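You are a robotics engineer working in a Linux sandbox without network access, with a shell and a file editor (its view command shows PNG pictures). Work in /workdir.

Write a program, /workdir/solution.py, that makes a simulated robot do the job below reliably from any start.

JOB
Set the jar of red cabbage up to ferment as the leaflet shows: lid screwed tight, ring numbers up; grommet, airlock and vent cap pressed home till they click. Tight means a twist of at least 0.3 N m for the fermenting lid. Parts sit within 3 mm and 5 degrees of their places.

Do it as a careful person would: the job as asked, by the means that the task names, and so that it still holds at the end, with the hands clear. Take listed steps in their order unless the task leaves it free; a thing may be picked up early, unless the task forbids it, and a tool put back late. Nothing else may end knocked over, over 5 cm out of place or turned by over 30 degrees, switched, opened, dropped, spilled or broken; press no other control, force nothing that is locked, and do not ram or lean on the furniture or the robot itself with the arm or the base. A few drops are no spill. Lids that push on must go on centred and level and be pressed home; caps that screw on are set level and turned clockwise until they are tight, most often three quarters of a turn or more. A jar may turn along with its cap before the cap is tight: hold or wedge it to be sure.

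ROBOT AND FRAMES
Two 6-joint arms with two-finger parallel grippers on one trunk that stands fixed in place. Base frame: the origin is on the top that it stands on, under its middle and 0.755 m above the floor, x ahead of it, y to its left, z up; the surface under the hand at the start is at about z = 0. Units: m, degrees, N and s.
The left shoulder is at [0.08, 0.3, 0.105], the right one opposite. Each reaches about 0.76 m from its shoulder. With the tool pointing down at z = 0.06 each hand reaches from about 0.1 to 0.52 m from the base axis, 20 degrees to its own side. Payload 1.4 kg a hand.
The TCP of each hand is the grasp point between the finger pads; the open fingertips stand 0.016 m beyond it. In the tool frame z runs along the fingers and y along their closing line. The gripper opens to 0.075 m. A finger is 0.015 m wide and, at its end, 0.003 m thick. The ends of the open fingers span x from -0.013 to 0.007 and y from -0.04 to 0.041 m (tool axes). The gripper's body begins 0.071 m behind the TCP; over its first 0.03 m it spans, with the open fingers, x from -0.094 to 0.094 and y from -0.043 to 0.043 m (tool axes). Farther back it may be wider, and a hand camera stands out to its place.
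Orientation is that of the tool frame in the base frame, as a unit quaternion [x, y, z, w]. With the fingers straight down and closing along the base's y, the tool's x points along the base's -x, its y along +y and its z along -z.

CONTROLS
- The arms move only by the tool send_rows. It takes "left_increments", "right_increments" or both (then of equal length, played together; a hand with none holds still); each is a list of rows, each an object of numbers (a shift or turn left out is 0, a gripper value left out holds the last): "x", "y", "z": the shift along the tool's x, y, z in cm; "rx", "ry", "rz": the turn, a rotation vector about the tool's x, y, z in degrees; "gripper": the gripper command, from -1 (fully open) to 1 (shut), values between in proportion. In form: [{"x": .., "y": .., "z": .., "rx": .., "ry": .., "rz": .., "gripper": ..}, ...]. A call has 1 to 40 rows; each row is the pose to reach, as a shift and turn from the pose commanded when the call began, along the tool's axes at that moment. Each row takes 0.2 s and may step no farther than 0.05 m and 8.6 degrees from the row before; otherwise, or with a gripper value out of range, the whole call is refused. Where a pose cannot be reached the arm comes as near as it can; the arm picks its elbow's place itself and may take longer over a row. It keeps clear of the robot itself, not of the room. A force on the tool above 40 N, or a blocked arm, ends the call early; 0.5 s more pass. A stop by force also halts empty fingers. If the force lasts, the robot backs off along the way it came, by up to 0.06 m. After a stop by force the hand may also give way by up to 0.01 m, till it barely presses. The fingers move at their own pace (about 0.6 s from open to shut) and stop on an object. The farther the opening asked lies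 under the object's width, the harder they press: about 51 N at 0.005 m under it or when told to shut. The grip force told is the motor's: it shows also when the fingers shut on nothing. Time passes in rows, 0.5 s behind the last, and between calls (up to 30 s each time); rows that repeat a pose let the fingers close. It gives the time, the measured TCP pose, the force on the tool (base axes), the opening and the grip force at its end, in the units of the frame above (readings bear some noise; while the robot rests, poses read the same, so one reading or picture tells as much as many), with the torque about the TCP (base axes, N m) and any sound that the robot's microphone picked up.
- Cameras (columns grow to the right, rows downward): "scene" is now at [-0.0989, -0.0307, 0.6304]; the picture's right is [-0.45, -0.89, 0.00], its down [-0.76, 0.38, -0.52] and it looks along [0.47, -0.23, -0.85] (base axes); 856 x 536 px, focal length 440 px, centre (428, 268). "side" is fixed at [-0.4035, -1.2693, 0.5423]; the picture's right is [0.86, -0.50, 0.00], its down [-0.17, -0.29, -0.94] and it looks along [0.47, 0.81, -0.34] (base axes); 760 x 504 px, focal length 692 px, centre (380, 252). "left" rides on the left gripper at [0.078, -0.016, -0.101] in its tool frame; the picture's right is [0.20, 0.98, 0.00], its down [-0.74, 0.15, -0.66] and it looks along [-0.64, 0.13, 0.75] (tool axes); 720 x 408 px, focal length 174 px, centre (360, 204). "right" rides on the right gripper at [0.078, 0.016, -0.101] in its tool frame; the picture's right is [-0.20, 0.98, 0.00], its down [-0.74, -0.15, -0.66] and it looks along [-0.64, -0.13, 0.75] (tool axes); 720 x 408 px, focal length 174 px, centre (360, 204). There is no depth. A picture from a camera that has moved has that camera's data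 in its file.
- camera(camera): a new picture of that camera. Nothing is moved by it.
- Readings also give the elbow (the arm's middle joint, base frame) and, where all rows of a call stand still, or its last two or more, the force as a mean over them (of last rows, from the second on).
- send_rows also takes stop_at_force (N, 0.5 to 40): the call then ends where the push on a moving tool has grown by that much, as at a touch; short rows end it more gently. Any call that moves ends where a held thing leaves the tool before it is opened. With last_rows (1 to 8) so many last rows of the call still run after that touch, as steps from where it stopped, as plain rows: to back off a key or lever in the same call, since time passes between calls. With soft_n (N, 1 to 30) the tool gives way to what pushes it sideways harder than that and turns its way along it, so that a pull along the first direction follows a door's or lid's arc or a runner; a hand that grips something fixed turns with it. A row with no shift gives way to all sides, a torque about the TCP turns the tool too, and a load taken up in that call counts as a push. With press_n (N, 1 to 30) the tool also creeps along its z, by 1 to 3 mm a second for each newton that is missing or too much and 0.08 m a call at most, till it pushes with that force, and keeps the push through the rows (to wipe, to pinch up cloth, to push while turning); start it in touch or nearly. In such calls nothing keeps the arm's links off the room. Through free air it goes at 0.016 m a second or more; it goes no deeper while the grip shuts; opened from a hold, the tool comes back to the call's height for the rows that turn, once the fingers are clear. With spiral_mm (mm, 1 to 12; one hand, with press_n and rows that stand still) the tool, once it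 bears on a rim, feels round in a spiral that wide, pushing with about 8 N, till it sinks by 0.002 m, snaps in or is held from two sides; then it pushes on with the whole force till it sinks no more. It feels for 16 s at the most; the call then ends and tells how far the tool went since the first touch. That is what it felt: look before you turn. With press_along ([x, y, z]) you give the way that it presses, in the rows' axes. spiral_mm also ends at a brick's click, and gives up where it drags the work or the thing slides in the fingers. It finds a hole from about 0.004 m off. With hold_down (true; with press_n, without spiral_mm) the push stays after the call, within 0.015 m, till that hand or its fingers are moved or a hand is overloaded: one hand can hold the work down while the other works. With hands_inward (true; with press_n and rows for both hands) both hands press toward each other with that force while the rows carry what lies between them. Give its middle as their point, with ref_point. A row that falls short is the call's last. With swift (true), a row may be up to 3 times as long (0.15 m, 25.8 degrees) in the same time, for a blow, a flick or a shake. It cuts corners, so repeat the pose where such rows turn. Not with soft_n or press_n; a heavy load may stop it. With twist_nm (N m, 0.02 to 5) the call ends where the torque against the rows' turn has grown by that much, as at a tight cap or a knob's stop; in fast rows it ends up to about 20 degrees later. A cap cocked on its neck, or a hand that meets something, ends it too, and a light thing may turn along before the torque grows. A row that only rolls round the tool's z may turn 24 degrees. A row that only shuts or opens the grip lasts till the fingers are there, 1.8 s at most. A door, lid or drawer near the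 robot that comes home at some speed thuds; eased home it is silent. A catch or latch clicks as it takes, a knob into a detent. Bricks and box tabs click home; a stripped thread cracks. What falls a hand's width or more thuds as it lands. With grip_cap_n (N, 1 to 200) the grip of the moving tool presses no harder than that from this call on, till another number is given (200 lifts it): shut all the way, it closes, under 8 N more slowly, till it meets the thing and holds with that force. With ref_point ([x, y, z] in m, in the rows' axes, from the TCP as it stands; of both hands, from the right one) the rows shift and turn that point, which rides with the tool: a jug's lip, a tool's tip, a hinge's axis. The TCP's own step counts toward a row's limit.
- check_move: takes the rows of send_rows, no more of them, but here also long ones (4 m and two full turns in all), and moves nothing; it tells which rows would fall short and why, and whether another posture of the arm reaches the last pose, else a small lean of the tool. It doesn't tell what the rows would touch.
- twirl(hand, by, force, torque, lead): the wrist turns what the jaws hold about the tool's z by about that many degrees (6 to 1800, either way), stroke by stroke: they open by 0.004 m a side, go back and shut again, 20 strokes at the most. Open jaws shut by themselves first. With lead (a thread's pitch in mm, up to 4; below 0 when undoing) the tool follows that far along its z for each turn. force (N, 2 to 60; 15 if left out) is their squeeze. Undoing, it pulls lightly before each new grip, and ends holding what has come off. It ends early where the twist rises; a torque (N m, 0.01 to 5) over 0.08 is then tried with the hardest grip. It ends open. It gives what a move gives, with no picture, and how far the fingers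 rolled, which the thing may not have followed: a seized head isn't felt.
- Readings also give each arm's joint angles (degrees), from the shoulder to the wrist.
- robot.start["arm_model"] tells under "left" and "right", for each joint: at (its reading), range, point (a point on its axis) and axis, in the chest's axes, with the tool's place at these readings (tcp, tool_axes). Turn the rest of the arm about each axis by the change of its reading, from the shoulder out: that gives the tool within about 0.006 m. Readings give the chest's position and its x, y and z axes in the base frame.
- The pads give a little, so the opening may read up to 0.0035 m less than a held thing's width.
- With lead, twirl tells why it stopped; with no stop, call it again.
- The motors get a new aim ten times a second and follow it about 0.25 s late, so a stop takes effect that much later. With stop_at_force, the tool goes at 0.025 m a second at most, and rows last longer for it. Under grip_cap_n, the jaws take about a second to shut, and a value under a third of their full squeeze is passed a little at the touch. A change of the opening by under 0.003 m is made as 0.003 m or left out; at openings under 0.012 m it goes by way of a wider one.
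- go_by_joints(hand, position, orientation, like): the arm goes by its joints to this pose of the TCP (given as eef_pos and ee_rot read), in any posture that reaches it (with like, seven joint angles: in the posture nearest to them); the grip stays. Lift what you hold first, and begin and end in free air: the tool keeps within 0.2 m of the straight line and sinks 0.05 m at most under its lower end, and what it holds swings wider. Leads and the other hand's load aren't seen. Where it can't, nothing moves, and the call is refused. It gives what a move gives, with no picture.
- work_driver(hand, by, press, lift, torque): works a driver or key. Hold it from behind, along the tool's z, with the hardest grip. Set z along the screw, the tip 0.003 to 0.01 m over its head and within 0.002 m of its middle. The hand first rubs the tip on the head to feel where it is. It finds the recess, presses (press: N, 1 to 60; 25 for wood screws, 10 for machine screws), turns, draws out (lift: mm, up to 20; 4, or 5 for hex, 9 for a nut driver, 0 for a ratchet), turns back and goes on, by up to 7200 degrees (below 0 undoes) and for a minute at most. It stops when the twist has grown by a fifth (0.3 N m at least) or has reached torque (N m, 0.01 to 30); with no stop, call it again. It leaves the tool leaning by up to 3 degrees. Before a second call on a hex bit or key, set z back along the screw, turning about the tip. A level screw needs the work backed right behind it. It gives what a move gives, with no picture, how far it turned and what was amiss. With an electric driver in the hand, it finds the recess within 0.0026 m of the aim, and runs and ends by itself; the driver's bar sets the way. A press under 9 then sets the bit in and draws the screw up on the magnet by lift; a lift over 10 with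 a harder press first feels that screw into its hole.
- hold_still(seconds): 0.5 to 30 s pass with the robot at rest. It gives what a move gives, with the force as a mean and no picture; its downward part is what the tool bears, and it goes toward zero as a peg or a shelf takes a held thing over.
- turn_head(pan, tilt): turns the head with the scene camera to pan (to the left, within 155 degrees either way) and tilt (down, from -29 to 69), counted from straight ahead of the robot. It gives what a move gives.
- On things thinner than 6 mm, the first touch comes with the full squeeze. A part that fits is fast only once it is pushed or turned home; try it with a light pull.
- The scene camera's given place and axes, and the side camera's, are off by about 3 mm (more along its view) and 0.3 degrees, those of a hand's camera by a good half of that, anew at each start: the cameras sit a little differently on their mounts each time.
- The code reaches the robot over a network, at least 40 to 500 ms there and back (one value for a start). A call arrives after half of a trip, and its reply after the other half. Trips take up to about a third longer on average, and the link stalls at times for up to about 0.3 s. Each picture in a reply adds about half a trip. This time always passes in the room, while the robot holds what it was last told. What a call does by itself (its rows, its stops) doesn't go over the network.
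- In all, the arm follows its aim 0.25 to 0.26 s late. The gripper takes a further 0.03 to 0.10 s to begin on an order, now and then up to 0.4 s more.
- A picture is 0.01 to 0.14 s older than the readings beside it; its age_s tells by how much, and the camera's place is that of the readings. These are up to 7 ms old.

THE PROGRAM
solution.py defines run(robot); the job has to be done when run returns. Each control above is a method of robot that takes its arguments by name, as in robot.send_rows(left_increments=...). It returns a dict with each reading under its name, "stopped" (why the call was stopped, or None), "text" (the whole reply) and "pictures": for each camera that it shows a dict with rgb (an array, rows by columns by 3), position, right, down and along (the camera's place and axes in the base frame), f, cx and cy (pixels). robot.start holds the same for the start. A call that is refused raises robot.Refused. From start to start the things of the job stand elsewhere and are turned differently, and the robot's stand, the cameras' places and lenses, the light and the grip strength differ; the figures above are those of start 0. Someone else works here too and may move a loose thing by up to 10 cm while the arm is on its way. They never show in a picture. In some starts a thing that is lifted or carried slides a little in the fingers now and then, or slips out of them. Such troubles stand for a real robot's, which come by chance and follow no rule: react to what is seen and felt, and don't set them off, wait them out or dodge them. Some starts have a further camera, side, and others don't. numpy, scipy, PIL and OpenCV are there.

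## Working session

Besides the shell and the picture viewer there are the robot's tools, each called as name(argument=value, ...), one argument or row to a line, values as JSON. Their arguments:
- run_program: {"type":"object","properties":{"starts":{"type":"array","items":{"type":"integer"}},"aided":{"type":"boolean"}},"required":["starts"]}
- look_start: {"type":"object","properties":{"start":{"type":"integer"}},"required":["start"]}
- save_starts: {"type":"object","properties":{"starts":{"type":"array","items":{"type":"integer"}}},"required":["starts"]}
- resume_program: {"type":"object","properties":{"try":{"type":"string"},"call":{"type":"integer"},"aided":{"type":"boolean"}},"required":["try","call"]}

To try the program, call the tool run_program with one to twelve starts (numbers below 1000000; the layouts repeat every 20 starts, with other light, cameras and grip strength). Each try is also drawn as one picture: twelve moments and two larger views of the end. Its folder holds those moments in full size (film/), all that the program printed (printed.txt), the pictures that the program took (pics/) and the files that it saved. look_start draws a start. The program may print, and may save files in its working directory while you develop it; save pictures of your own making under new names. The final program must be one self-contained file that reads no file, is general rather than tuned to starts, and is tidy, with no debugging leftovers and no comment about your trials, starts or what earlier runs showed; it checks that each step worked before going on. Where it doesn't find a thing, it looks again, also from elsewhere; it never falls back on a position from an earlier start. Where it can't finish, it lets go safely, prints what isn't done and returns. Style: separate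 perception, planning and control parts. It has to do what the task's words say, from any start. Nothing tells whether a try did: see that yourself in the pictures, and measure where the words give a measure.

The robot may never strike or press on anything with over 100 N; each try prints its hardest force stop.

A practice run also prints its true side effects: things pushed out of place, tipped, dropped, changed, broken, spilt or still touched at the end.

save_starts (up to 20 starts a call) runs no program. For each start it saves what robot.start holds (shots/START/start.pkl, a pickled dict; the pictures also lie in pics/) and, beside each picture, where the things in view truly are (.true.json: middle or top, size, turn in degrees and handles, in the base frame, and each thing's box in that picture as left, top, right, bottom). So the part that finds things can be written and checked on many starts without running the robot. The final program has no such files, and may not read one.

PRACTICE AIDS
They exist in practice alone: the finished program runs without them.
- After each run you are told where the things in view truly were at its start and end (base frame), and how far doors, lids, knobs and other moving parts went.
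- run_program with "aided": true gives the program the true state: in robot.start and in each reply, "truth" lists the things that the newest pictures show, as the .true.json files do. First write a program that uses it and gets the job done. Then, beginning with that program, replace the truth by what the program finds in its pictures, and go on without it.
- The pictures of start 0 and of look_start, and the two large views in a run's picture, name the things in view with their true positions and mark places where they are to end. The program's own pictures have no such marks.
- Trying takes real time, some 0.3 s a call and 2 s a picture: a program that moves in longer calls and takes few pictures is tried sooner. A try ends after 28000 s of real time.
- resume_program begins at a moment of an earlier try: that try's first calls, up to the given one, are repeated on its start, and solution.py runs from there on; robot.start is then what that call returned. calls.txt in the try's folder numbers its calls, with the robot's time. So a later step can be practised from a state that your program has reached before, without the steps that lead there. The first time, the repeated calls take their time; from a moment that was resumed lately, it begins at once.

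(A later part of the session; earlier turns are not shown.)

View /workdir/v/leaf.png

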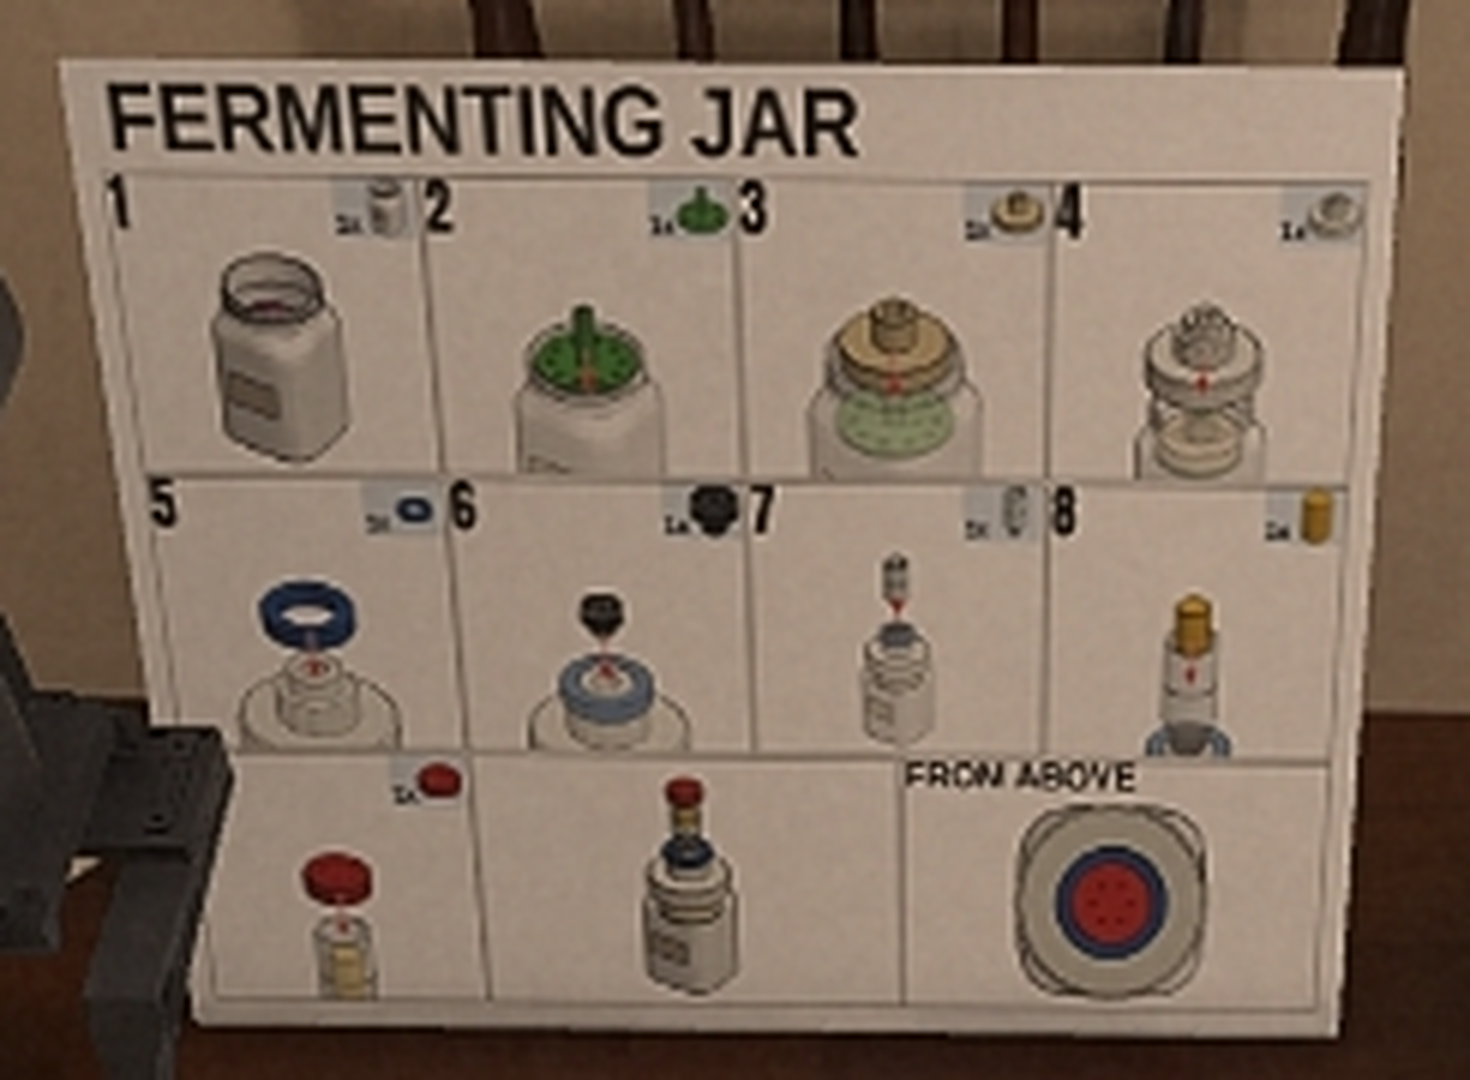

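View /workdir/runs/002_start4/pics/000_scene.png

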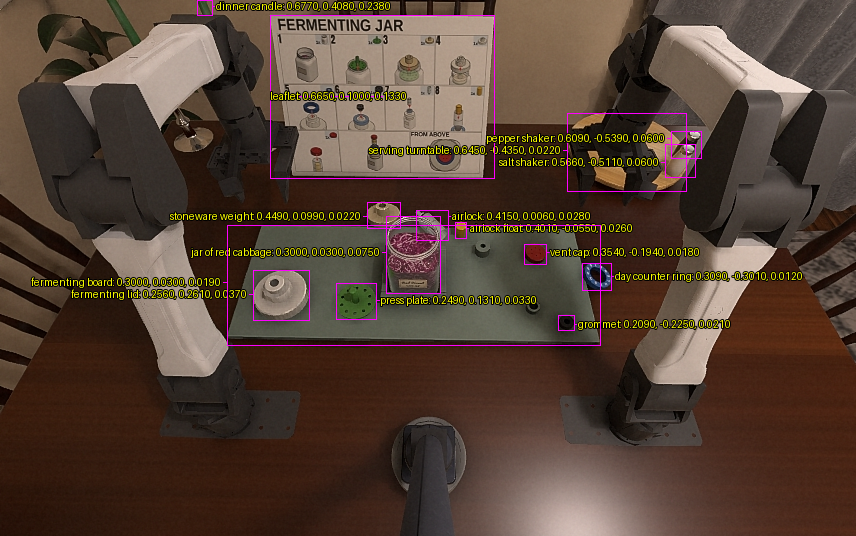

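```bash
cd /workdir; cat > solution.py <<'EOF'
import numpy as np, time, pickle, inspect
from scipy.spatial.transform import Rotation as Rot
def run(robot):
    print([a for a in dir(robot) if not a.startswith('__')])
    for n in ['send_rows','camera','twirl','go_by_joints','check_move','hold_still','turn_head']:
        try: print(n, inspect.signature(getattr(robot,n)), getattr(robot,n).__doc__)
        except Exception as e: print(n,e)
    print(robot.start.keys())
    print(robot.start.get('truth'))
    t=time.time()
    r=robot.send_rows(left_increments=[{'z':-2},{'z':-4},{'z':-6}],right_increments=[{'z':-2},{'z':-4},{'z':-6}])
    print(time.time()-t, r.keys(), r['pictures'].keys()); print(r['text'])
    t=time.time()
    r=robot.camera(camera='left')
    print(time.time()-t, r.keys(), r['pictures'].keys()); print(r['text'])
    t=time.time()
    r=robot.hold_still(seconds=0.5)
    print(time.time()-t, r.keys(), r['pictures'].keys()); print(r['text'])
    t=time.time()
    r=robot.turn_head(pan=0,tilt=50)
    print(time.time()-t, r.keys(), r['pictures'].keys()); print(r['text'])
    r=robot.check_move(left_increments=[{'z':-20},{'z':-40}])
    print(r)
    r=robot.go_by_joints(hand='left',position=[0.3,0.1,0.25],orientation=[0,1,0,0])
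    print(time.time()-t, r.keys(), r['pictures'].keys()); print(r['text'])
    r=robot.camera(camera='left')
    r=robot.camera(camera='scene')
EOF
```

```text
(no output)
```

run_program(
  starts=[4],
  aided=true,
)

```text
start 4: the program crashed; ended at 4 s after 6 calls; force stops 0; side effects: none; picture: runs/003_start4/film.png
truly, at the start (base frame, m): press plate middle [0.249, 0.131, 0.033], turned -105.0 degrees; stoneware weight middle [0.449, 0.099, 0.022], turned 23.0 degrees; day counter ring middle [0.309, -0.301, 0.012], turned 92.0 degrees; airlock float middle [0.401, -0.055, 0.026], turned 75.0 degrees; fermenting lid middle [0.256, 0.261, 0.037], turned -11.0 degrees; grommet middle [0.209, -0.225, 0.021], turned 174.0 degrees; airlock middle [0.415, 0.006, 0.028], turned 134.0 degrees; vent cap middle [0.354, -0.194, 0.018], turned 120.0 degrees; salt shaker middle [0.566, -0.511, 0.06], turned -123.0 degrees; jar of red cabbage middle [0.3, 0.03, 0.075], turned -90.0 degrees; serving turntable middle [0.645, -0.435, 0.022], turned to -0.0 degrees (shut 0.0, open 360.0); fermenting board middle [0.3, 0.03, 0.019], turned -90.0 degrees; candlestick middle [0.677, 0.407, 0.07], turned -111.0 degrees; dinner candle middle [0.677, 0.408, 0.238], turned 74.0 degrees; leaflet middle [0.665, 0.1, 0.133], turned -90.0 degrees; pepper shaker middle [0.609, -0.539, 0.06], turned -123.0 degrees
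truly, at the end (base frame, m): press plate middle [0.249, 0.131, 0.033], turned -105.0 degrees; stoneware weight middle [0.449, 0.099, 0.022], turned 23.0 degrees; day counter ring middle [0.309, -0.301, 0.012], turned 92.0 degrees; airlock float middle [0.401, -0.055, 0.026], turned 75.0 degrees; fermenting lid middle [0.256, 0.261, 0.037], turned -11.0 degrees; grommet middle [0.209, -0.225, 0.021], turned 174.0 degrees; airlock middle [0.415, 0.006, 0.028], turned 134.0 degrees; vent cap middle [0.354, -0.194, 0.018], turned 120.0 degrees; salt shaker middle [0.566, -0.511, 0.06], turned -123.0 degrees; jar of red cabbage middle [0.3, 0.03, 0.075], turned -90.0 degrees; dinner candle middle [0.677, 0.408, 0.238], turned 74.0 degrees; serving turntable middle [0.645, -0.435, 0.022], turned to -0.0 degrees (shut 0.0, open 360.0); fermenting board middle [0.3, 0.03, 0.019], turned -90.0 degrees; candlestick middle [0.677, 0.407, 0.07], turned -111.0 degrees; leaflet middle [0.665, 0.1, 0.133], turned -90.0 degrees; pepper shaker middle [0.609, -0.539, 0.06], turned -123.0 degrees
truly, parts that move: serving turntable turns from 0 (shut) to 360 (open) degrees: -0 at the start, -0 to -0 on the way, -0 at the end
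, 'centre': [0.401, -0.055, 0.026], 'size': [0.02, 0.02, 0.028], 'yaw': 75.0, 'tilt': 0, 'foot_top_z': [0.012, 0.04]}, {'name': 'fermenting lid', 'centre': [0.256, 0.261, 0.037], 'size': [0.091, 0.089, 0.049], 'yaw': -11.0, 'tilt': 0, 'foot_top_z': [0.012, 0.061]}, {'name': 'grommet', 'centre': [0.209, -0.225, 0.021], 'size': [0.024, 0.023, 0.017], 'yaw': 174.0, 'tilt': 0, 'foot_top_z': [0.012, 0.029]}, {'name': 'airlock', 'centre': [0.415, 0.006, 0.028], 'size': [0.032, 0.032, 0.077], 'yaw': 134.0, 'tilt': 90, 'foot_top_z': [0.012, 0.044]}, {'name': 'vent cap', 'centre': [0.354, -0.194, 0.018], 'size': [0.04, 0.04, 0.011], 'yaw': 120.0, 'tilt': 0, 'foot_top_z': [0.012, 0.023]}, {'name': 'salt shaker', 'centre': [0.566, -0.511, 0.06], 'size': [0.034, 0.034, 0.065], 'yaw': -123.0, 'tilt': 0, 'foot_top_z': [0.028, 0.093]}, {'name': 'jar of red cabbage', 'centre': [0.3, 0.03, 0.075], 'size': [0.088, 0.088, 0.125], 'yaw': -90.0, 'tilt': 0, 'foot_top_z': [0.012, 0.137]}, {'name': 'dinner candle', 'centre': [0.677, 0.408, 0.238], 'size': [0.241, 0.021, 0.022], 'yaw': 74.0, 'tilt': 92, 'foot_top_z': [0.117, 0.359]}, {'name': 'serving turntable', 'centre': [0.645, -0.435, 0.022], 'moves': 'turns', 'axis': [0.0, 0.0, 1.0], 'pivot': [0.645, -0.435, 0.016], 'now': -0.0, 'shut_open': [0.0, 360.0]}, {'name': 'fermenting board', 'centre': [0.3, 0.03, 0.019], 'size': [0.62, 0.24, 0.038], 'yaw': -90.0, 'tilt': 0, 'foot_top_z': [0.0, 0.038]}, {'name': 'candlestick', 'centre': [0.677, 0.407, 0.07], 'size': [0.09, 0.09, 0.14], 'yaw': -111.0, 'tilt': 0, 'foot_top_z': [0.0, 0.14]}, {'name': 'leaflet', 'centre': [0.665, 0.1, 0.133], 'size': [0.42, 0.193, 0.265], 'yaw': -90.0, 'tilt': 0, 'foot_top_z': [0.0, 0.265]}, {'name': 'pepper shaker', 'centre': [0.609, -0.539, 0.06], 'size': [0.034, 0.034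, 0.065], 'yaw': -123.0, 'tilt': 0, 'foot_top_z': [0.028, 0.093]}], 'pictures': {}}
Traceback (most recent call last):
  File "solution.py", line 24, in run
    r=robot.go_by_joints(hand='left',position=[0.3,0.1,0.25],orientation=[0,1,0,0])
Refused: it found no way there; nothing moved
```

```bash
cd /workdir; ls -R runs/003_start4; cat runs/003_start4/calls.txt; cut -c1-400 runs/003_start4/printed.txt | grep -v "^{'name" | head -120
```

```text
runs/003_start4:
calls.txt
film
film.png
pics
printed.txt
solution.py

runs/003_start4/film:
00_0s.png
01_0s.png
02_0s.png
03_0s.png
04_0s.png
05_0s.png
06_4s.png
07_4s.png
08_4s.png
09_4s.png
10_4s.png
11_4s.png

runs/003_start4/pics:
000_left.json
000_left.png
000_right.json
000_right.png
000_scene.json
000_scene.png
000_side.json
000_side.png
002_left.json
002_left.png
1 1.3 s send_rows
2 1.5 s camera
3 2.7 s hold_still
4 4.0 s turn_head
5 4.2 s check_move
['Refused', '_answer', '_n', 'start']
send_rows (**given) None
camera (**given) None
twirl (**given) None
go_by_joints (**given) None
check_move (**given) None
hold_still (**given) None
turn_head (**given) None
dict_keys(['stopped', 'text', 'clock', 'left_eef_pos', 'left_ee_rot', 'left_wrist_force', 'left_moment', 'left_grip_width', 'left_grasp_force', 'left_joint angles', 'left_elbow', 'right_eef_pos', 'right_ee_rot', 'right_wrist_force', 'right_moment', 'right_grip_width', 'right_grasp_force', 'right_joint angles', 'right_elbow', 'chest position', 'chest axes', 'head pan, tilt', 'truth', 'pictures', 'a
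[{'name': 'press plate', 'centre': [0.249, 0.131, 0.033], 'size': [0.07, 0.07, 0.042], 'yaw': -105.0, 'tilt': 0, 'foot_top_z': [0.012, 0.054]}, {'name': 'stoneware weight', 'centre': [0.449, 0.099, 0.022], 'size': [0.066, 0.066, 0.031], 'yaw': 23.0, 'tilt': 12, 'foot_top_z': [-0.002, 0.046]}, {'name': 'day counter ring', 'centre': [0.309, -0.301, 0.012], 'size': [0.052, 0.052, 0.01], 'yaw': 92.0, 
1.1601243019104004 dict_keys(['stopped', 'text', 'clock', 'left_eef_pos', 'left_ee_rot', 'left_wrist_force', 'left_moment', 'left_grip_width', 'left_grasp_force', 'left_joint angles', 'left_elbow', 'left hand out of reach, approached as far as the arm can', 'right_eef_pos', 'right_ee_rot', 'right_wrist_force', 'right_moment', 'right_grip_width', 'right_grasp_force', 'right_joint angles', 'right_el
clock: 1.3
left_eef_pos: [0.3948, 0.2957, 0.1526]
left_ee_rot: [-0.001, 1.0, -0.004, 0.0]
left_wrist_force: [-4.5, -0.4, -2.1]
left_moment: [-0.01, -0.04, 0.03]
left_grip_width: 0.0751
left_grasp_force: 0.0
left_joint angles: [0.5, 25.0, 0.0, 67.7, 87.4, 89.6, 0.6]
left_elbow: [0.192, 0.2989, 0.3441]
left hand out of reach, approached as far as the arm can: row 2 (row 2: joint 4 at its end (1 is at the shoulder); short by 0.01 m and 0.0 degrees)
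right_eef_pos: [0.3948, -0.2946, 0.1498]
right_ee_rot: [0.001, 1.0, 0.004, -0.006]
right_wrist_force: [2.2, 0.5, -0.2]
right_moment: [0.0, -0.01, 0.04]
right_grip_width: 0.0751
right_grasp_force: 0.1
right_joint angles: [0.6, 25.6, 0.0, 67.6, 87.5, 89.6, 0.7]
right_elbow: [0.194, -0.2991, 0.3431]
right hand out of reach, approached as far as the arm can: row 2 (row 2: joint 4 at its end (1 is at the shoulder); short by 0.016 m and 0.0 degrees)
left joints allow a turn about the tool's z of: [120.0, -120.0]
right joints allow a turn about the tool's z of: [120.0, -120.0]
chest position: [0.0001, 0.0002, 0.1048]
chest axes: [[1.0, 0.0, 0.0], [0.0, 1.0, 0.0], [0.0, 0.0, 1.0]]
head pan, tilt: [0.7, 56.5]
1.124629020690918 dict_keys(['stopped', 'text', 'taken', 'truth', 'pictures']) dict_keys(['left'])
taken
0.8252489566802979 dict_keys(['stopped', 'text', 'clock', 'left_eef_pos', 'left_ee_rot', 'left_wrist_force', 'left_mean force', 'left_moment', 'left_grip_width', 'left_grasp_force', 'left_joint angles', 'left_elbow', 'right_eef_pos', 'right_ee_rot', 'right_wrist_force', 'right_mean force', 'right_moment', 'right_grip_width', 'right_grasp_force', 'right_joint angles', 'right_elbow', 'chest position
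clock: 2.7
left_eef_pos: [0.3949, 0.2957, 0.1527]
left_ee_rot: [-0.001, 1.0, -0.004, 0.0]
left_wrist_force: [-4.4, -0.1, -2.0]
left_mean force: [-4.08, -0.1, -2.65]
left_moment: [-0.01, -0.02, 0.02]
left_grip_width: 0.0751
left_grasp_force: 0.1
left_joint angles: [0.4, 25.0, 0.0, 67.7, 87.4, 89.6, 0.6]
left_elbow: [0.192, 0.2989, 0.3441]
right_eef_pos: [0.395, -0.2954, 0.1496]
right_ee_rot: [0.002, 1.0, 0.004, -0.006]
right_wrist_force: [-1.4, -0.3, -0.2]
right_mean force: [-1.89, 0.24, -0.95]
right_moment: [0.0, 0.02, -0.03]
right_grip_width: 0.0751
right_grasp_force: 0.0
right_joint angles: [0.5, 25.6, 0.0, 67.6, 87.5, 89.6, 0.7]
right_elbow: [0.194, -0.2991, 0.3431]
chest position: [0.0001, 0.0002, 0.1048]
chest axes: [[1.0, 0.0, 0.0], [0.0, 1.0, 0.0], [0.0, 0.0, 1.0]]
head pan, tilt: [0.7, 56.5]
0.8059477806091309 dict_keys(['stopped', 'text', 'clock', 'left_eef_pos', 'left_ee_rot', 'left_wrist_force', 'left_moment', 'left_grip_width', 'left_grasp_force', 'left_joint angles', 'left_elbow', 'right_eef_pos', 'right_ee_rot', 'right_wrist_force', 'right_moment', 'right_grip_width', 'right_grasp_force', 'right_joint angles', 'right_elbow', 'chest position', 'chest axes', 'head pan, tilt', 'tru
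clock: 4.0
left_eef_pos: [0.395, 0.2958, 0.1527]
left_ee_rot: [-0.002, 1.0, -0.004, 0.0]
left_wrist_force: [-4.3, -0.3, -2.2]
left_moment: [-0.01, -0.08, -0.02]
left_grip_width: 0.0751
left_grasp_force: 0.0
left_joint angles: [0.4, 25.0, 0.0, 67.6, 87.4, 89.6, 0.6]
left_elbow: [0.192, 0.2989, 0.3441]
right_eef_pos: [0.395, -0.2954, 0.1496]
right_ee_rot: [0.002, 1.0, 0.004, -0.006]
right_wrist_force: [-2.3, 0.0, -0.2]
right_moment: [0.0, 0.03, 0.0]
right_grip_width: 0.0751
right_grasp_force: 0.0
right_joint angles: [0.5, 25.6, 0.0, 67.6, 87.5, 89.6, 0.7]
right_elbow: [0.194, -0.2991, 0.3431]
chest position: [0.0001, 0.0002, 0.1048]
chest axes: [[1.0, 0.0, 0.0], [0.0, 1.0, 0.0], [0.0, 0.0, 1.0]]
head pan, tilt: [0.0, 50.1]
{'stopped': None, 'text': 'left hand would fall short: row 1, 2 (row 1: joint 4 at its end (1 is at the shoulder); short by 0.199 m and 0.0 degrees; no clear posture reaches the last pose from here)', 'left hand would fall short': 'row 1, 2 (row 1: joint 4 at its end (1 is at the shoulder); short by 0.199 m and 0.0 degrees; no clear posture reaches the last pose from here)', 'truth': [{'name': 'pr
Traceback (most recent call last):
  File "solution.py", line 24, in run
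    r=robot.go_by_joints(hand='left',position=[0.3,0.1,0.25],orientation=[0,1,0,0])
Refused: it found no way there; nothing moved
```

```bash
cd /workdir; cat > kin0.py <<'EOF'
import numpy as np, pickle
from scipy.spatial.transform import Rotation as Rot
for s in [0,4,9]:
    d=pickle.load(open(f'shots/{s}/start.pkl','rb'))
    for h in ['left','right']:
        m=d['arm_model'][h]
        # bring to zero pose
        at=np.radians(m['at']); P=np.array(m['point']);A=np.array(m['axis'])
        T=np.eye(4); P0=[];A0=[]
        for i in range(7):
            if i==2: continue
            p=T[:3,:3]@P[i]+T[:3,3]; a=T[:3,:3]@A[i]; a/=np.linalg.norm(a)
            P0.append(p);A0.append(a)
            tgt=[0,0,0,np.pi/2,0,np.pi/2,0][i]
            R=Rot.from_rotvec(a*(tgt-at[i])).as_matrix(); M=np.eye(4);M[:3,:3]=R;M[:3,3]=p-R@p
            T=M@T
        print(s,h); 
        if s==0:
            print(np.round(np.c_[P0,A0],4))
        print(np.round(T[:3,:3]@m['tcp']+T[:3,3],4), np.round(np.array(m['tool_axes'])@T[:3,:3].T,4).tolist())
EOF
python3 kin0.py
```

```text
0 left
[[ 6.000e-02  3.000e-01 -4.090e-02  0.000e+00  0.000e+00 -1.000e+00]
 [ 8.000e-02  3.000e-01  0.000e+00 -0.000e+00  1.000e+00  0.000e+00]
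 [ 8.000e-02  2.999e-01  2.641e-01 -0.000e+00  1.000e+00 -0.000e+00]
 [ 3.250e-01  3.000e-01  3.240e-01 -0.000e+00  1.000e+00 -0.000e+00]
 [ 3.990e-01  3.000e-01  3.635e-01  0.000e+00 -0.000e+00  1.000e+00]
 [ 4.344e-01  3.000e-01  3.239e-01 -1.000e+00  1.000e-04  1.000e-04]]
[0.5653 0.3    0.2799] [[-0.0001, -0.0001, -1.0], [-0.0, 1.0, -0.0001], [1.0, -0.0001, -0.0001]]
0 right
[[ 6.000e-02 -3.000e-01 -4.090e-02  0.000e+00  0.000e+00  1.000e+00]
 [ 8.000e-02 -3.000e-01  0.000e+00  0.000e+00  1.000e+00  0.000e+00]
 [ 8.000e-02 -3.000e-01  2.640e-01  0.000e+00  1.000e+00 -0.000e+00]
 [ 3.250e-01 -3.000e-01  3.240e-01  0.000e+00  1.000e+00 -0.000e+00]
 [ 3.989e-01 -3.000e-01  3.635e-01  1.000e-04 -0.000e+00 -1.000e+00]
 [ 4.343e-01 -3.000e-01  3.241e-01  1.000e+00 -0.000e+00  1.000e-04]]
[ 0.5653 -0.3     0.2801] [[0.0002, 0.0, -1.0], [-0.0, 1.0, 0.0], [1.0, -0.0, 0.0001]]
4 left
[0.5653 0.3    0.28  ] [[-0.0001, -0.0001, -1.0001], [-0.0001, 1.0, 0.0], [1.0, 0.0001, -0.0001]]
4 right
[ 0.5653 -0.3     0.2801] [[0.0, 0.0001, -1.0], [-0.0, 1.0, 0.0001], [1.0, 0.0, 0.0]]
9 left
[0.5653 0.3    0.2801] [[-0.0, -0.0, -1.0], [0.0001, 1.0, -0.0001], [1.0, -0.0, 0.0]]
9 right
[ 0.5653 -0.3     0.28  ] [[-0.0, 0.0001, -1.0], [-0.0001, 1.0, 0.0001], [1.0, 0.0001, -0.0]]
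```

```bash
cd /workdir; cat > kin1.py <<'EOF'
import numpy as np, pickle
from scipy.spatial.transform import Rotation as Rot
from scipy.optimize import least_squares
d=pickle.load(open(f'shots/0/start.pkl','rb'))
class Arm:
    def __init__(s,m):
        k=[0,1,3,4,5,6]
        s.at=np.radians(np.array(m['at'])[k]); s.P=np.array(m['point'])[k]+[0,0,0.105]; s.A=np.array(m['axis'])[k]; s.A/=np.linalg.norm(s.A,axis=1)[:,None]
        s.lim=np.radians(np.array(m['range'])[k]); s.T0=np.eye(4); s.T0[:3,:3]=Rot.from_matrix(np.array(m['tool_axes']).T).as_matrix(); s.T0[:3,3]=np.array(m['tcp'])+[0,0,.105]
    def fk(s,q):
        T=np.eye(4)
        for i in range(6):
            R=Rot.from_rotvec(s.A[i]*(q[i]-s.at[i])).as_matrix(); M=np.eye(4);M[:3,:3]=R;M[:3,3]=s.P[i]-R@s.P[i]; T=T@M
        return T@s.T0
    def ik(s,p,R,q0=None):
        def f(q):
            T=s.fk(q); return np.r_[T[:3,3]-p,0.2*Rot.from_matrix(T[:3,:3]@R.T).as_rotvec()]
        r=least_squares(f,s.at if q0 is None else q0,method='lm')
        return r.x,np.linalg.norm(r.fun)
a=Arm(d['arm_model']['right'])
D=np.diag([-1.,1,-1])
np.set_printoptions(linewidth=200,precision=0,suppress=True)
for roll in [0,60,110]:
  print('roll',roll,' min forward lean (deg) for radius (cols) and z (rows)')
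  rs=[0.1,0.15,0.2,0.25,0.3,0.35,0.4,0.45,0.5,0.55,0.6]
  print('     ',rs)
  for z in [0.02,0.06,0.1,0.13,0.16,0.19,0.22,0.25,0.28]:
    row=[]
    for r in rs:
        best=99
        for lean in range(-10,90,2):
            R=Rot.from_euler('y',-lean,degrees=True).as_matrix()@D@Rot.from_euler('z',roll,degrees=True).as_matrix()
            q,e=a.ik(np.array([0.06+r,-0.3,z]),R)
            if e<1e-4 and (q>a.lim[:,0]).all() and (q<a.lim[:,1]).all(): best=lean;break
        row.append(best)
    print(z,np.array(row))
EOF
time python3 kin1.py
```

```text
roll 0  min forward lean (deg) for radius (cols) and z (rows)
      [0.1, 0.15, 0.2, 0.25, 0.3, 0.35, 0.4, 0.45, 0.5, 0.55, 0.6]
0.02 [-10 -10 -10 -10 -10 -10 -10  -2   8  20  32]
0.06 [-10 -10 -10 -10 -10 -10  -6   2  12  24  34]
0.1 [-10 -10 -10 -10 -10  -8   0   6  16  28  38]
0.13 [-10 -10 -10 -10  -8  -2   4  12  20  30  42]
0.16 [ 6 -2 -4 -4  0  4  8 16 24 34 44]
0.19 [20  8  4  4  6 10 14 20 28 38 48]
0.22 [30 18 12 12 12 16 20 26 34 42 52]
0.25 [38 26 22 18 18 20 24 30 38 48 56]
0.28 [44 34 28 26 26 26 30 36 44 52 60]
roll 60  min forward lean (deg) for radius (cols) and z (rows)
      [0.1, 0.15, 0.2, 0.25, 0.3, 0.35, 0.4, 0.45, 0.5, 0.55, 0.6]
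0.02 [-10 -10 -10 -10 -10 -10 -10  -6   4  16  26]
0.06 [-10 -10 -10 -10 -10 -10 -10  -2   8  18  30]
0.1 [-10 -10 -10 -10 -10 -10  -4   4  12  22  34]
0.13 [ -6 -10 -10 -10  -8  -4   2   8  16  26  36]
0.16 [12  0 -4 -4 -2  2  6 12 20 30 40]
0.19 [99 10  4  4  4  8 12 16 24 34 44]
0.22 [60 20 14 10 10 12 16 22 28 38 50]
0.25 [62 28 22 18 18 18 22 26 34 42 56]
0.28 [72 36 28 24 24 24 28 32 38 48 64]
roll 110  min forward lean (deg) for radius (cols) and z (rows)
      [0.1, 0.15, 0.2, 0.25, 0.3, 0.35, 0.4, 0.45, 0.5, 0.55, 0.6]
0.02 [-10 -10 -10 -10 -10 -10 -10 -10  -4   6  18]
0.06 [-10 -10 -10 -10 -10 -10 -10  -6   0  10  20]
0.1 [-10 -10 -10 -10 -10 -10  -6  -2   6  14  24]
0.13 [ 10  -6 -10 -10 -10  -6  -2   2   8  22  40]
0.16 [99  6 -2 -4 -4  0  2  6 12 30 30]
0.19 [99 16  8  4  4  4  8 12 18 38 34]
0.22 [99 24 14 10 10 10 12 16 28 46 38]
0.25 [99 36 22 18 16 16 18 20 36 56 42]
0.28 [99 99 28 24 22 22 22 26 44 38 86]
real	0m27.276s
user	0m27.375s
sys	0m0.032s
```

```bash
mkdir -p /workdir/dev; cd /workdir; cat > dev/base0.py <<'EOF'
import numpy as np, time, pickle
from scipy.spatial.transform import Rotation as Rot
np.set_printoptions(linewidth=200,precision=4,suppress=True)
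DOWN=np.diag([-1.,1,-1])
def pose(p,R):
    T=np.eye(4);T[:3,:3]=R;T[:3,3]=p;return T
def rv(v):
    return Rot.from_rotvec(v).as_matrix()
def rz(d): return rv([0,0,np.radians(d)])
def ry(d): return rv([0,np.radians(d),0])
class Kin:
    def __init__(s,m,chest):
        k=[0,1,3,4,5,6]
        s.at=np.radians(np.array(m['at'])[k]); s.P=np.array(m['point'])[k]+chest; s.A=np.array(m['axis'])[k]; s.A/=np.linalg.norm(s.A,axis=1)[:,None]
        s.lim=np.radians(np.array(m['range'])[k]); s.T0=pose(np.array(m['tcp'])+chest,Rot.from_matrix(np.array(m['tool_axes']).T).as_matrix())
    def fk(s,q,jac=False):
        T=np.eye(4);P=[];A=[]
        for i in range(6):
            P.append(T[:3,:3]@s.P[i]+T[:3,3]);A.append(T[:3,:3]@s.A[i])
            R=rv(s.A[i]*(q[i]-s.at[i])); T=T@pose(s.P[i]-R@s.P[i],R)
        T=T@s.T0
        if jac:
            P=np.array(P);A=np.array(A)
            return T,np.r_[np.cross(A,T[:3,3]-P).T,A.T]
        return T
    def ik(s,G,q0=None):
        q=(s.at if q0 is None else q0).copy()
        for it in range(60):
            T,J=s.fk(q,True)
            e=np.r_[G[:3,3]-T[:3,3],Rot.from_matrix(G[:3,:3]@T[:3,:3].T).as_rotvec()]
            if np.abs(e).max()<1e-5: break
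            d=np.linalg.solve(J.T@J+1e-4*np.eye(6),J.T@e); d*=min(1,0.4/np.abs(d).max())
            q=np.clip(q+d,s.lim[:,0],s.lim[:,1])
        return q if np.abs(e).max()<1e-3 else None
class Bot:
    def __init__(s,robot):
        s.r=robot; s.last=robot.start; s.log=[]
        s.kin={h:Kin(robot.start['arm_model'][h],np.array([0,0,.105])) for h in ('left','right')}
        s.cmd={h:s.T(h) for h in s.kin}
        s.truth={t['name']:t for t in robot.start.get('truth',[])}
    def T(s,h): return pose(s.last[h+'_eef_pos'],Rot.from_quat(s.last[h+'_ee_rot']).as_matrix())
    def q(s,h): return np.radians(np.array(s.last[h+'_joint angles'])[[0,1,3,4,5,6]])
    def note(s,r):
        if 'clock' in r: s.last=r
        for t in r.get('truth',[]): s.truth[t['name']]=t
        if r['stopped']: print('STOPPED',r['stopped'])
        for k in r:
            if 'reach' in k or 'sound' in k or 'heard' in k: print(k,r[k])
    def rows(s,h,Ts,grip=None,**kw):
        inv=np.linalg.inv(s.cmd[h]); rows=[]
        for T in Ts:
            D=inv@T; v=np.degrees(Rot.from_matrix(D[:3,:3]).as_rotvec()); p=D[:3,3]*100
            row=dict(x=p[0],y=p[1],z=p[2],rx=v[0],ry=v[1],rz=v[2]); row={k:float(x) for k,x in row.items()}
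            if grip is not None: row['gripper']=grip
            rows.append(row)
        r=s.r.send_rows(**{h+'_increments':rows},**kw); s.note(r)
        s.cmd[h]=Ts[-1] if not r['stopped'] else s.T(h)
        return r
    def goj(s,h,G,**kw):
        k=s.kin[h]; q0=k.ik(s.cmd[h],s.q(h)); q0=s.q(h) if q0 is None else q0; q1=k.ik(G,q0)
        if q1 is None: print('no ik',G); return None
        for n in range(1,41):
            Ts=[k.fk(q0+(q1-q0)*u) for u in np.linspace(0,1,n+1)]
            if all(np.linalg.norm(a[:3,3]-b[:3,3])<0.035 and Rot.from_matrix(a[:3,:3].T@b[:3,:3]).magnitude()<np.radians(7) for a,b in zip(Ts,Ts[1:])): break
        return s.rows(h,Ts[1:-1]+[G],**kw)
    def gol(s,h,G,step=0.02,hold=0,**kw):
        A=s.cmd[h]; w=Rot.from_matrix(G[:3,:3]@A[:3,:3].T).as_rotvec()
        n=int(max(np.linalg.norm(G[:3,3]-A[:3,3])/step,np.linalg.norm(w)/np.radians(7)))+1
        return s.rows(h,[pose(A[:3,3]+(G[:3,3]-A[:3,3])*u,rv(w*u)@A[:3,:3]) for u in np.linspace(0,1,n+1)[1:]]+[G]*hold,**kw)
    def tool(s,h,p,lean=0,roll=0,yaw=0):
        sh=s.kin[h].P[0]; az=np.degrees(np.arctan2(p[1]-sh[1],p[0]-sh[0]))+yaw
        return pose(p,rz(az)@ry(-lean)@DOWN@rz(roll))
    def pic(s,c,tag=''):
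        r=s.r.camera(camera=c); s.note(r); p=r['pictures'][c]
        s.log.append(dict(tag=tag,cam=c,pic=p,last={k:v for k,v in s.last.items() if k not in('pictures','text')},truth=dict(s.truth),cmd={h:s.cmd[h].copy() for h in s.cmd}))
        return p
    def save(s): pickle.dump(s.log,open('log.pkl','wb'))
    def err(s,h):
        T=s.T(h);C=s.cmd[h]
        return np.round((T[:3,3]-C[:3,3])*1000,1),np.round(np.degrees(Rot.from_matrix(T[:3,:3]@C[:3,:3].T).as_rotvec()),1)
EOF
cat > dev/e1.py <<'EOF'
def run(robot):
    b=Bot(robot)
    tr=b.truth
    def over(h,name,dz,lean,dx=0):
        p=np.array(tr[name]['centre'])+[0,0,dz]
        G=b.tool(h,p,lean)
        up=G.copy(); up[2,3]=0.14
        up=b.tool(h,up[:3,3],max(lean,10))
        b.goj(h,up); b.goj(h,G); print(name,b.err(h),b.last[h+'_wrist_force']); b.pic(h,name); b.goj(h,up)
    over('left','fermenting lid',0.055,0)
    over('left','fermenting lid',0.04,30)
    over('left','press plate',0.05,0)
    over('left','stoneware weight',0.045,5)
    b.goj('left',b.tool('left',np.array([0.3,0.2,0.2]),25))
    b.goj('left',b.tool('left',np.array([0.3,0.03,0.2]),25)); b.pic('left','jar25'); print(b.err('left'))
    b.goj('left',b.tool('left',np.array([0.3,0.03,0.17]),10)); b.pic('left','jar10'); print(b.err('left'))
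    b.pic('scene'); b.pic('side')
    b.goj('left',b.tool('left',np.array([0.3,0.03,0.2]),25))
    b.goj('left',b.tool('left',np.array([0.3,0.3,0.2]),25))
    over('right','vent cap',0.03,0)
    over('right','day counter ring',0.035,0)
    over('right','grommet',0.03,0)
    over('right','grommet',0.03,30)
    over('right','airlock float',0.04,5)
    b.save()
EOF
cat dev/base0.py dev/e1.py > solution.py
```

```text
(no output)
```

run_program(
  starts=[4],
  aided=true,
)

```text
start 4: the program ran to its end; ended at 48 s after 45 calls; force stops 0; side effects: none; picture: runs/004_start4/film.png
truly, at the start (base frame, m): press plate middle [0.249, 0.131, 0.033], turned -105.0 degrees; stoneware weight middle [0.449, 0.099, 0.022], turned 23.0 degrees; day counter ring middle [0.309, -0.301, 0.012], turned 92.0 degrees; airlock float middle [0.401, -0.055, 0.026], turned 75.0 degrees; fermenting lid middle [0.256, 0.261, 0.037], turned -11.0 degrees; grommet middle [0.209, -0.225, 0.021], turned 174.0 degrees; airlock middle [0.415, 0.006, 0.028], turned 134.0 degrees; vent cap middle [0.354, -0.194, 0.018], turned 120.0 degrees; salt shaker middle [0.566, -0.511, 0.06], turned -123.0 degrees; jar of red cabbage middle [0.3, 0.03, 0.075], turned -90.0 degrees; serving turntable middle [0.645, -0.435, 0.022], turned to -0.0 degrees (shut 0.0, open 360.0); fermenting board middle [0.3, 0.03, 0.019], turned -90.0 degrees; candlestick middle [0.677, 0.407, 0.07], turned -111.0 degrees; dinner candle middle [0.677, 0.408, 0.238], turned 74.0 degrees; leaflet middle [0.665, 0.1, 0.133], turned -90.0 degrees; pepper shaker middle [0.609, -0.539, 0.06], turned -123.0 degrees
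truly, at the end (base frame, m): press plate middle [0.249, 0.131, 0.033], turned -105.0 degrees; stoneware weight middle [0.449, 0.099, 0.022], turned 23.0 degrees; day counter ring middle [0.309, -0.301, 0.012], turned 92.0 degrees; airlock float middle [0.401, -0.055, 0.026], turned 75.0 degrees; fermenting lid middle [0.256, 0.261, 0.037], turned -11.0 degrees; grommet middle [0.209, -0.225, 0.021], turned 174.0 degrees; airlock middle [0.415, 0.006, 0.028], turned 134.0 degrees; vent cap middle [0.354, -0.194, 0.018], turned 120.0 degrees; jar of red cabbage middle [0.3, 0.03, 0.075], turned -90.0 degrees; fermenting board middle [0.3, 0.03, 0.019], turned -90.0 degrees; dinner candle middle [0.677, 0.408, 0.238], turned 74.0 degrees; leaflet middle [0.665, 0.1, 0.133], turned -90.0 degrees; candlestick middle [0.677, 0.407, 0.07], turned -111.0 degrees
truly, parts that move: serving turntable turns from 0 (shut) to 360 (open) degrees: -0 at the start, -0 to -0 on the way, -0 at the end
fermenting lid (array([ 0.2, -2. ,  4.7]), array([-0.2, -0.6,  0.1])) [-1.7, -0.3, 1.2]
left hand out of reach, approached as far as the arm can row 2 (row 2: the arm would meet the robot's body; short by 0.01 m and 0.0 degrees)
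fermenting lid (array([ 1.2, -1.6, 12.7]), array([-0.1,  0.3,  0.2])) [1.3, 1.3, 2.6]
press plate (array([-0.4,  0.3, 16.9]), array([-0.1, -0.6, -0. ])) [-0.9, 1.8, 1.2]
left hand out of reach, approached as far as the arm can row 7 (row 7: joint 4 at its end (1 is at the shoulder); short by 0.01 m and 1.0 degrees)
stoneware weight (array([-7.7, -1.8, 20.9]), array([-0.2, -1. , -0.6])) [2.6, -2.4, 2.4]
(array([-12.1,   8.2,  10.4]), array([ 0.2,  0.3, -0.5]))
(array([-11.5,   4.1,  14.2]), array([-0.3, -0.8, -1. ]))
vent cap (array([ 0.5, -1. ,  8.8]), array([ 0.5, -0.7, -0.1])) [-2.3, -1.2, 0.9]
day counter ring (array([ 4.5, -0.3,  5.3]), array([-0.2, -0.9,  0.1])) [0.5, 0.5, 1.9]
grommet (array([ 1.2, -0.1,  4.1]), array([ 0.3, -0.8,  0.1])) [0.4, 0.0, 2.5]
right hand out of reach, approached as far as the arm can row 1 (row 1: the arm would meet the robot's body; short by 0.01 m and 0.0 degrees)
grommet (array([ 0.6,  1. , 69.9]), array([-0.2,  0.4,  0.4])) [2.9, -1.0, 1.7]
right hand out of reach, approached as far as the arm can row 5 (row 5: joint 4 at its end (1 is at the shoulder); short by 0.033 m and 3.0 degrees)
airlock float (array([-90.8, -96.6, 129.9]), array([  6.5, -10.2,  -5.1])) [1.7, 0.9, 2.4]
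```

```bash
cd /workdir; ls runs/004_start4 runs/004_start4/pics; cat > dev/mont.py <<'EOF'
import sys
from PIL import Image
def mont(files,out,cols=2,scale=1.0,crop=None):
    ims=[Image.open(f).convert('RGB') if isinstance(f,str) else Image.fromarray(f) for f in files]
    if crop: ims=[i.crop(crop) for i in ims]
    ims=[i.resize((int(i.size[0]*scale),int(i.size[1]*scale)),Image.LANCZOS) for i in ims]
    W=max(i.size[0] for i in ims);H=max(i.size[1] for i in ims)
    m=Image.new('RGB',(cols*W,((len(ims)+cols-1)//cols)*H))
    for j,i in enumerate(ims): m.paste(i,((j%cols)*W,(j//cols)*H))
    m.save(out)
if __name__=='__main__':
    mont(sys.argv[4:],sys.argv[1],int(sys.argv[2]),float(sys.argv[3]))
EOF
python3 dev/mont.py v/a.png 2 1 $(ls runs/004_start4/pics/*left.png | tail -6)
```

```text
runs/004_start4:
calls.txt
film
film.png
log.pkl
pics
printed.txt
solution.py

runs/004_start4/pics:
000_left.json
000_left.png
000_right.json
000_right.png
000_scene.json
000_scene.png
000_side.json
000_side.png
003_left.json
003_left.png
008_left.json
008_left.png
013_left.json
013_left.png
017_left.json
017_left.png
022_left.json
022_left.png
025_left.json
025_left.png
026_scene.json
026_scene.png
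027_side.json
027_side.png
033_right.json
033_right.png
038_right.json
038_right.png
042_right.json
042_right.png
047_right.json
047_right.png
052_right.json
052_right.png
```

View /workdir/v/a.png

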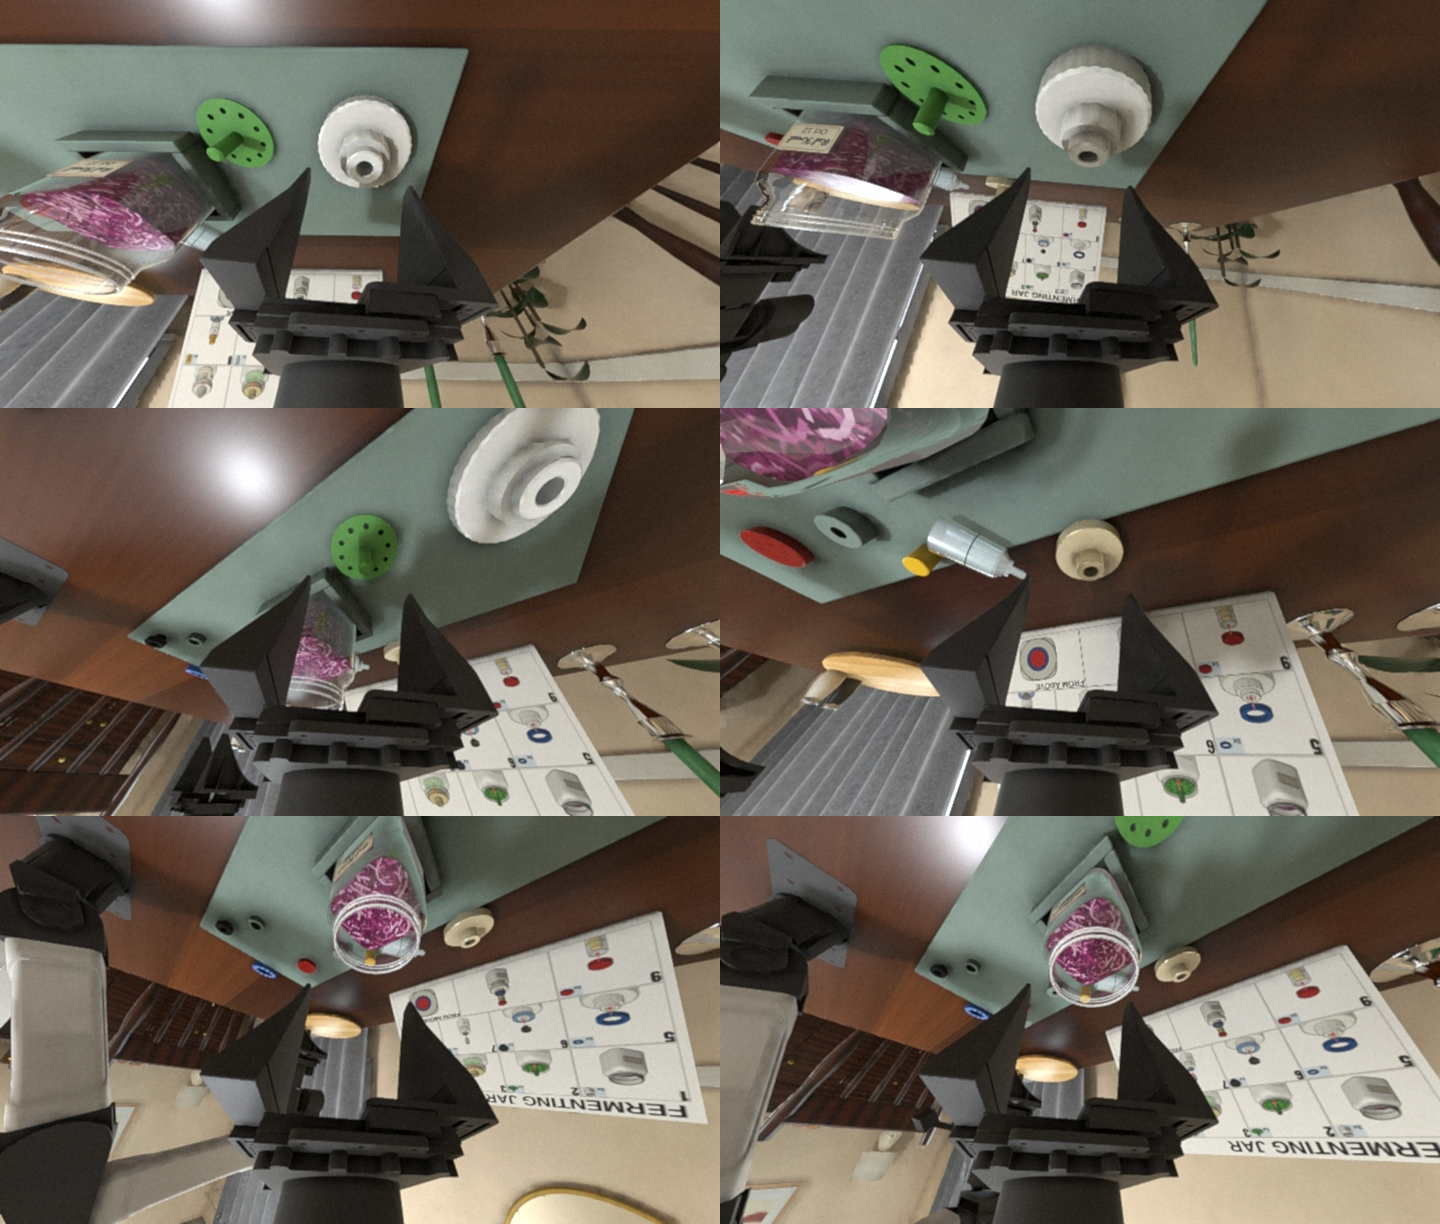

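```bash
cd /workdir; python3 -c "
from PIL import Image
import sys; sys.path.insert(0,'dev')
from mont import mont
import numpy as np
P='runs/004_start4/pics/'
L=[('003_left',365,140),('008_left',372,105),('008_left',212,90),('017_left',370,142),('017_left',245,142),('033_right',360,150),('038_right',360,150),('042_right',360,150),('025_left',372,130)]
ims=[np.array(Image.open(P+n+'.png').convert('RGB').crop((x-70,y-70,x+70,y+70)).rotate(180)) for n,x,y in L]
mont(ims,'v/a.png',3,3.2)
"
```

```text
(no output)
```

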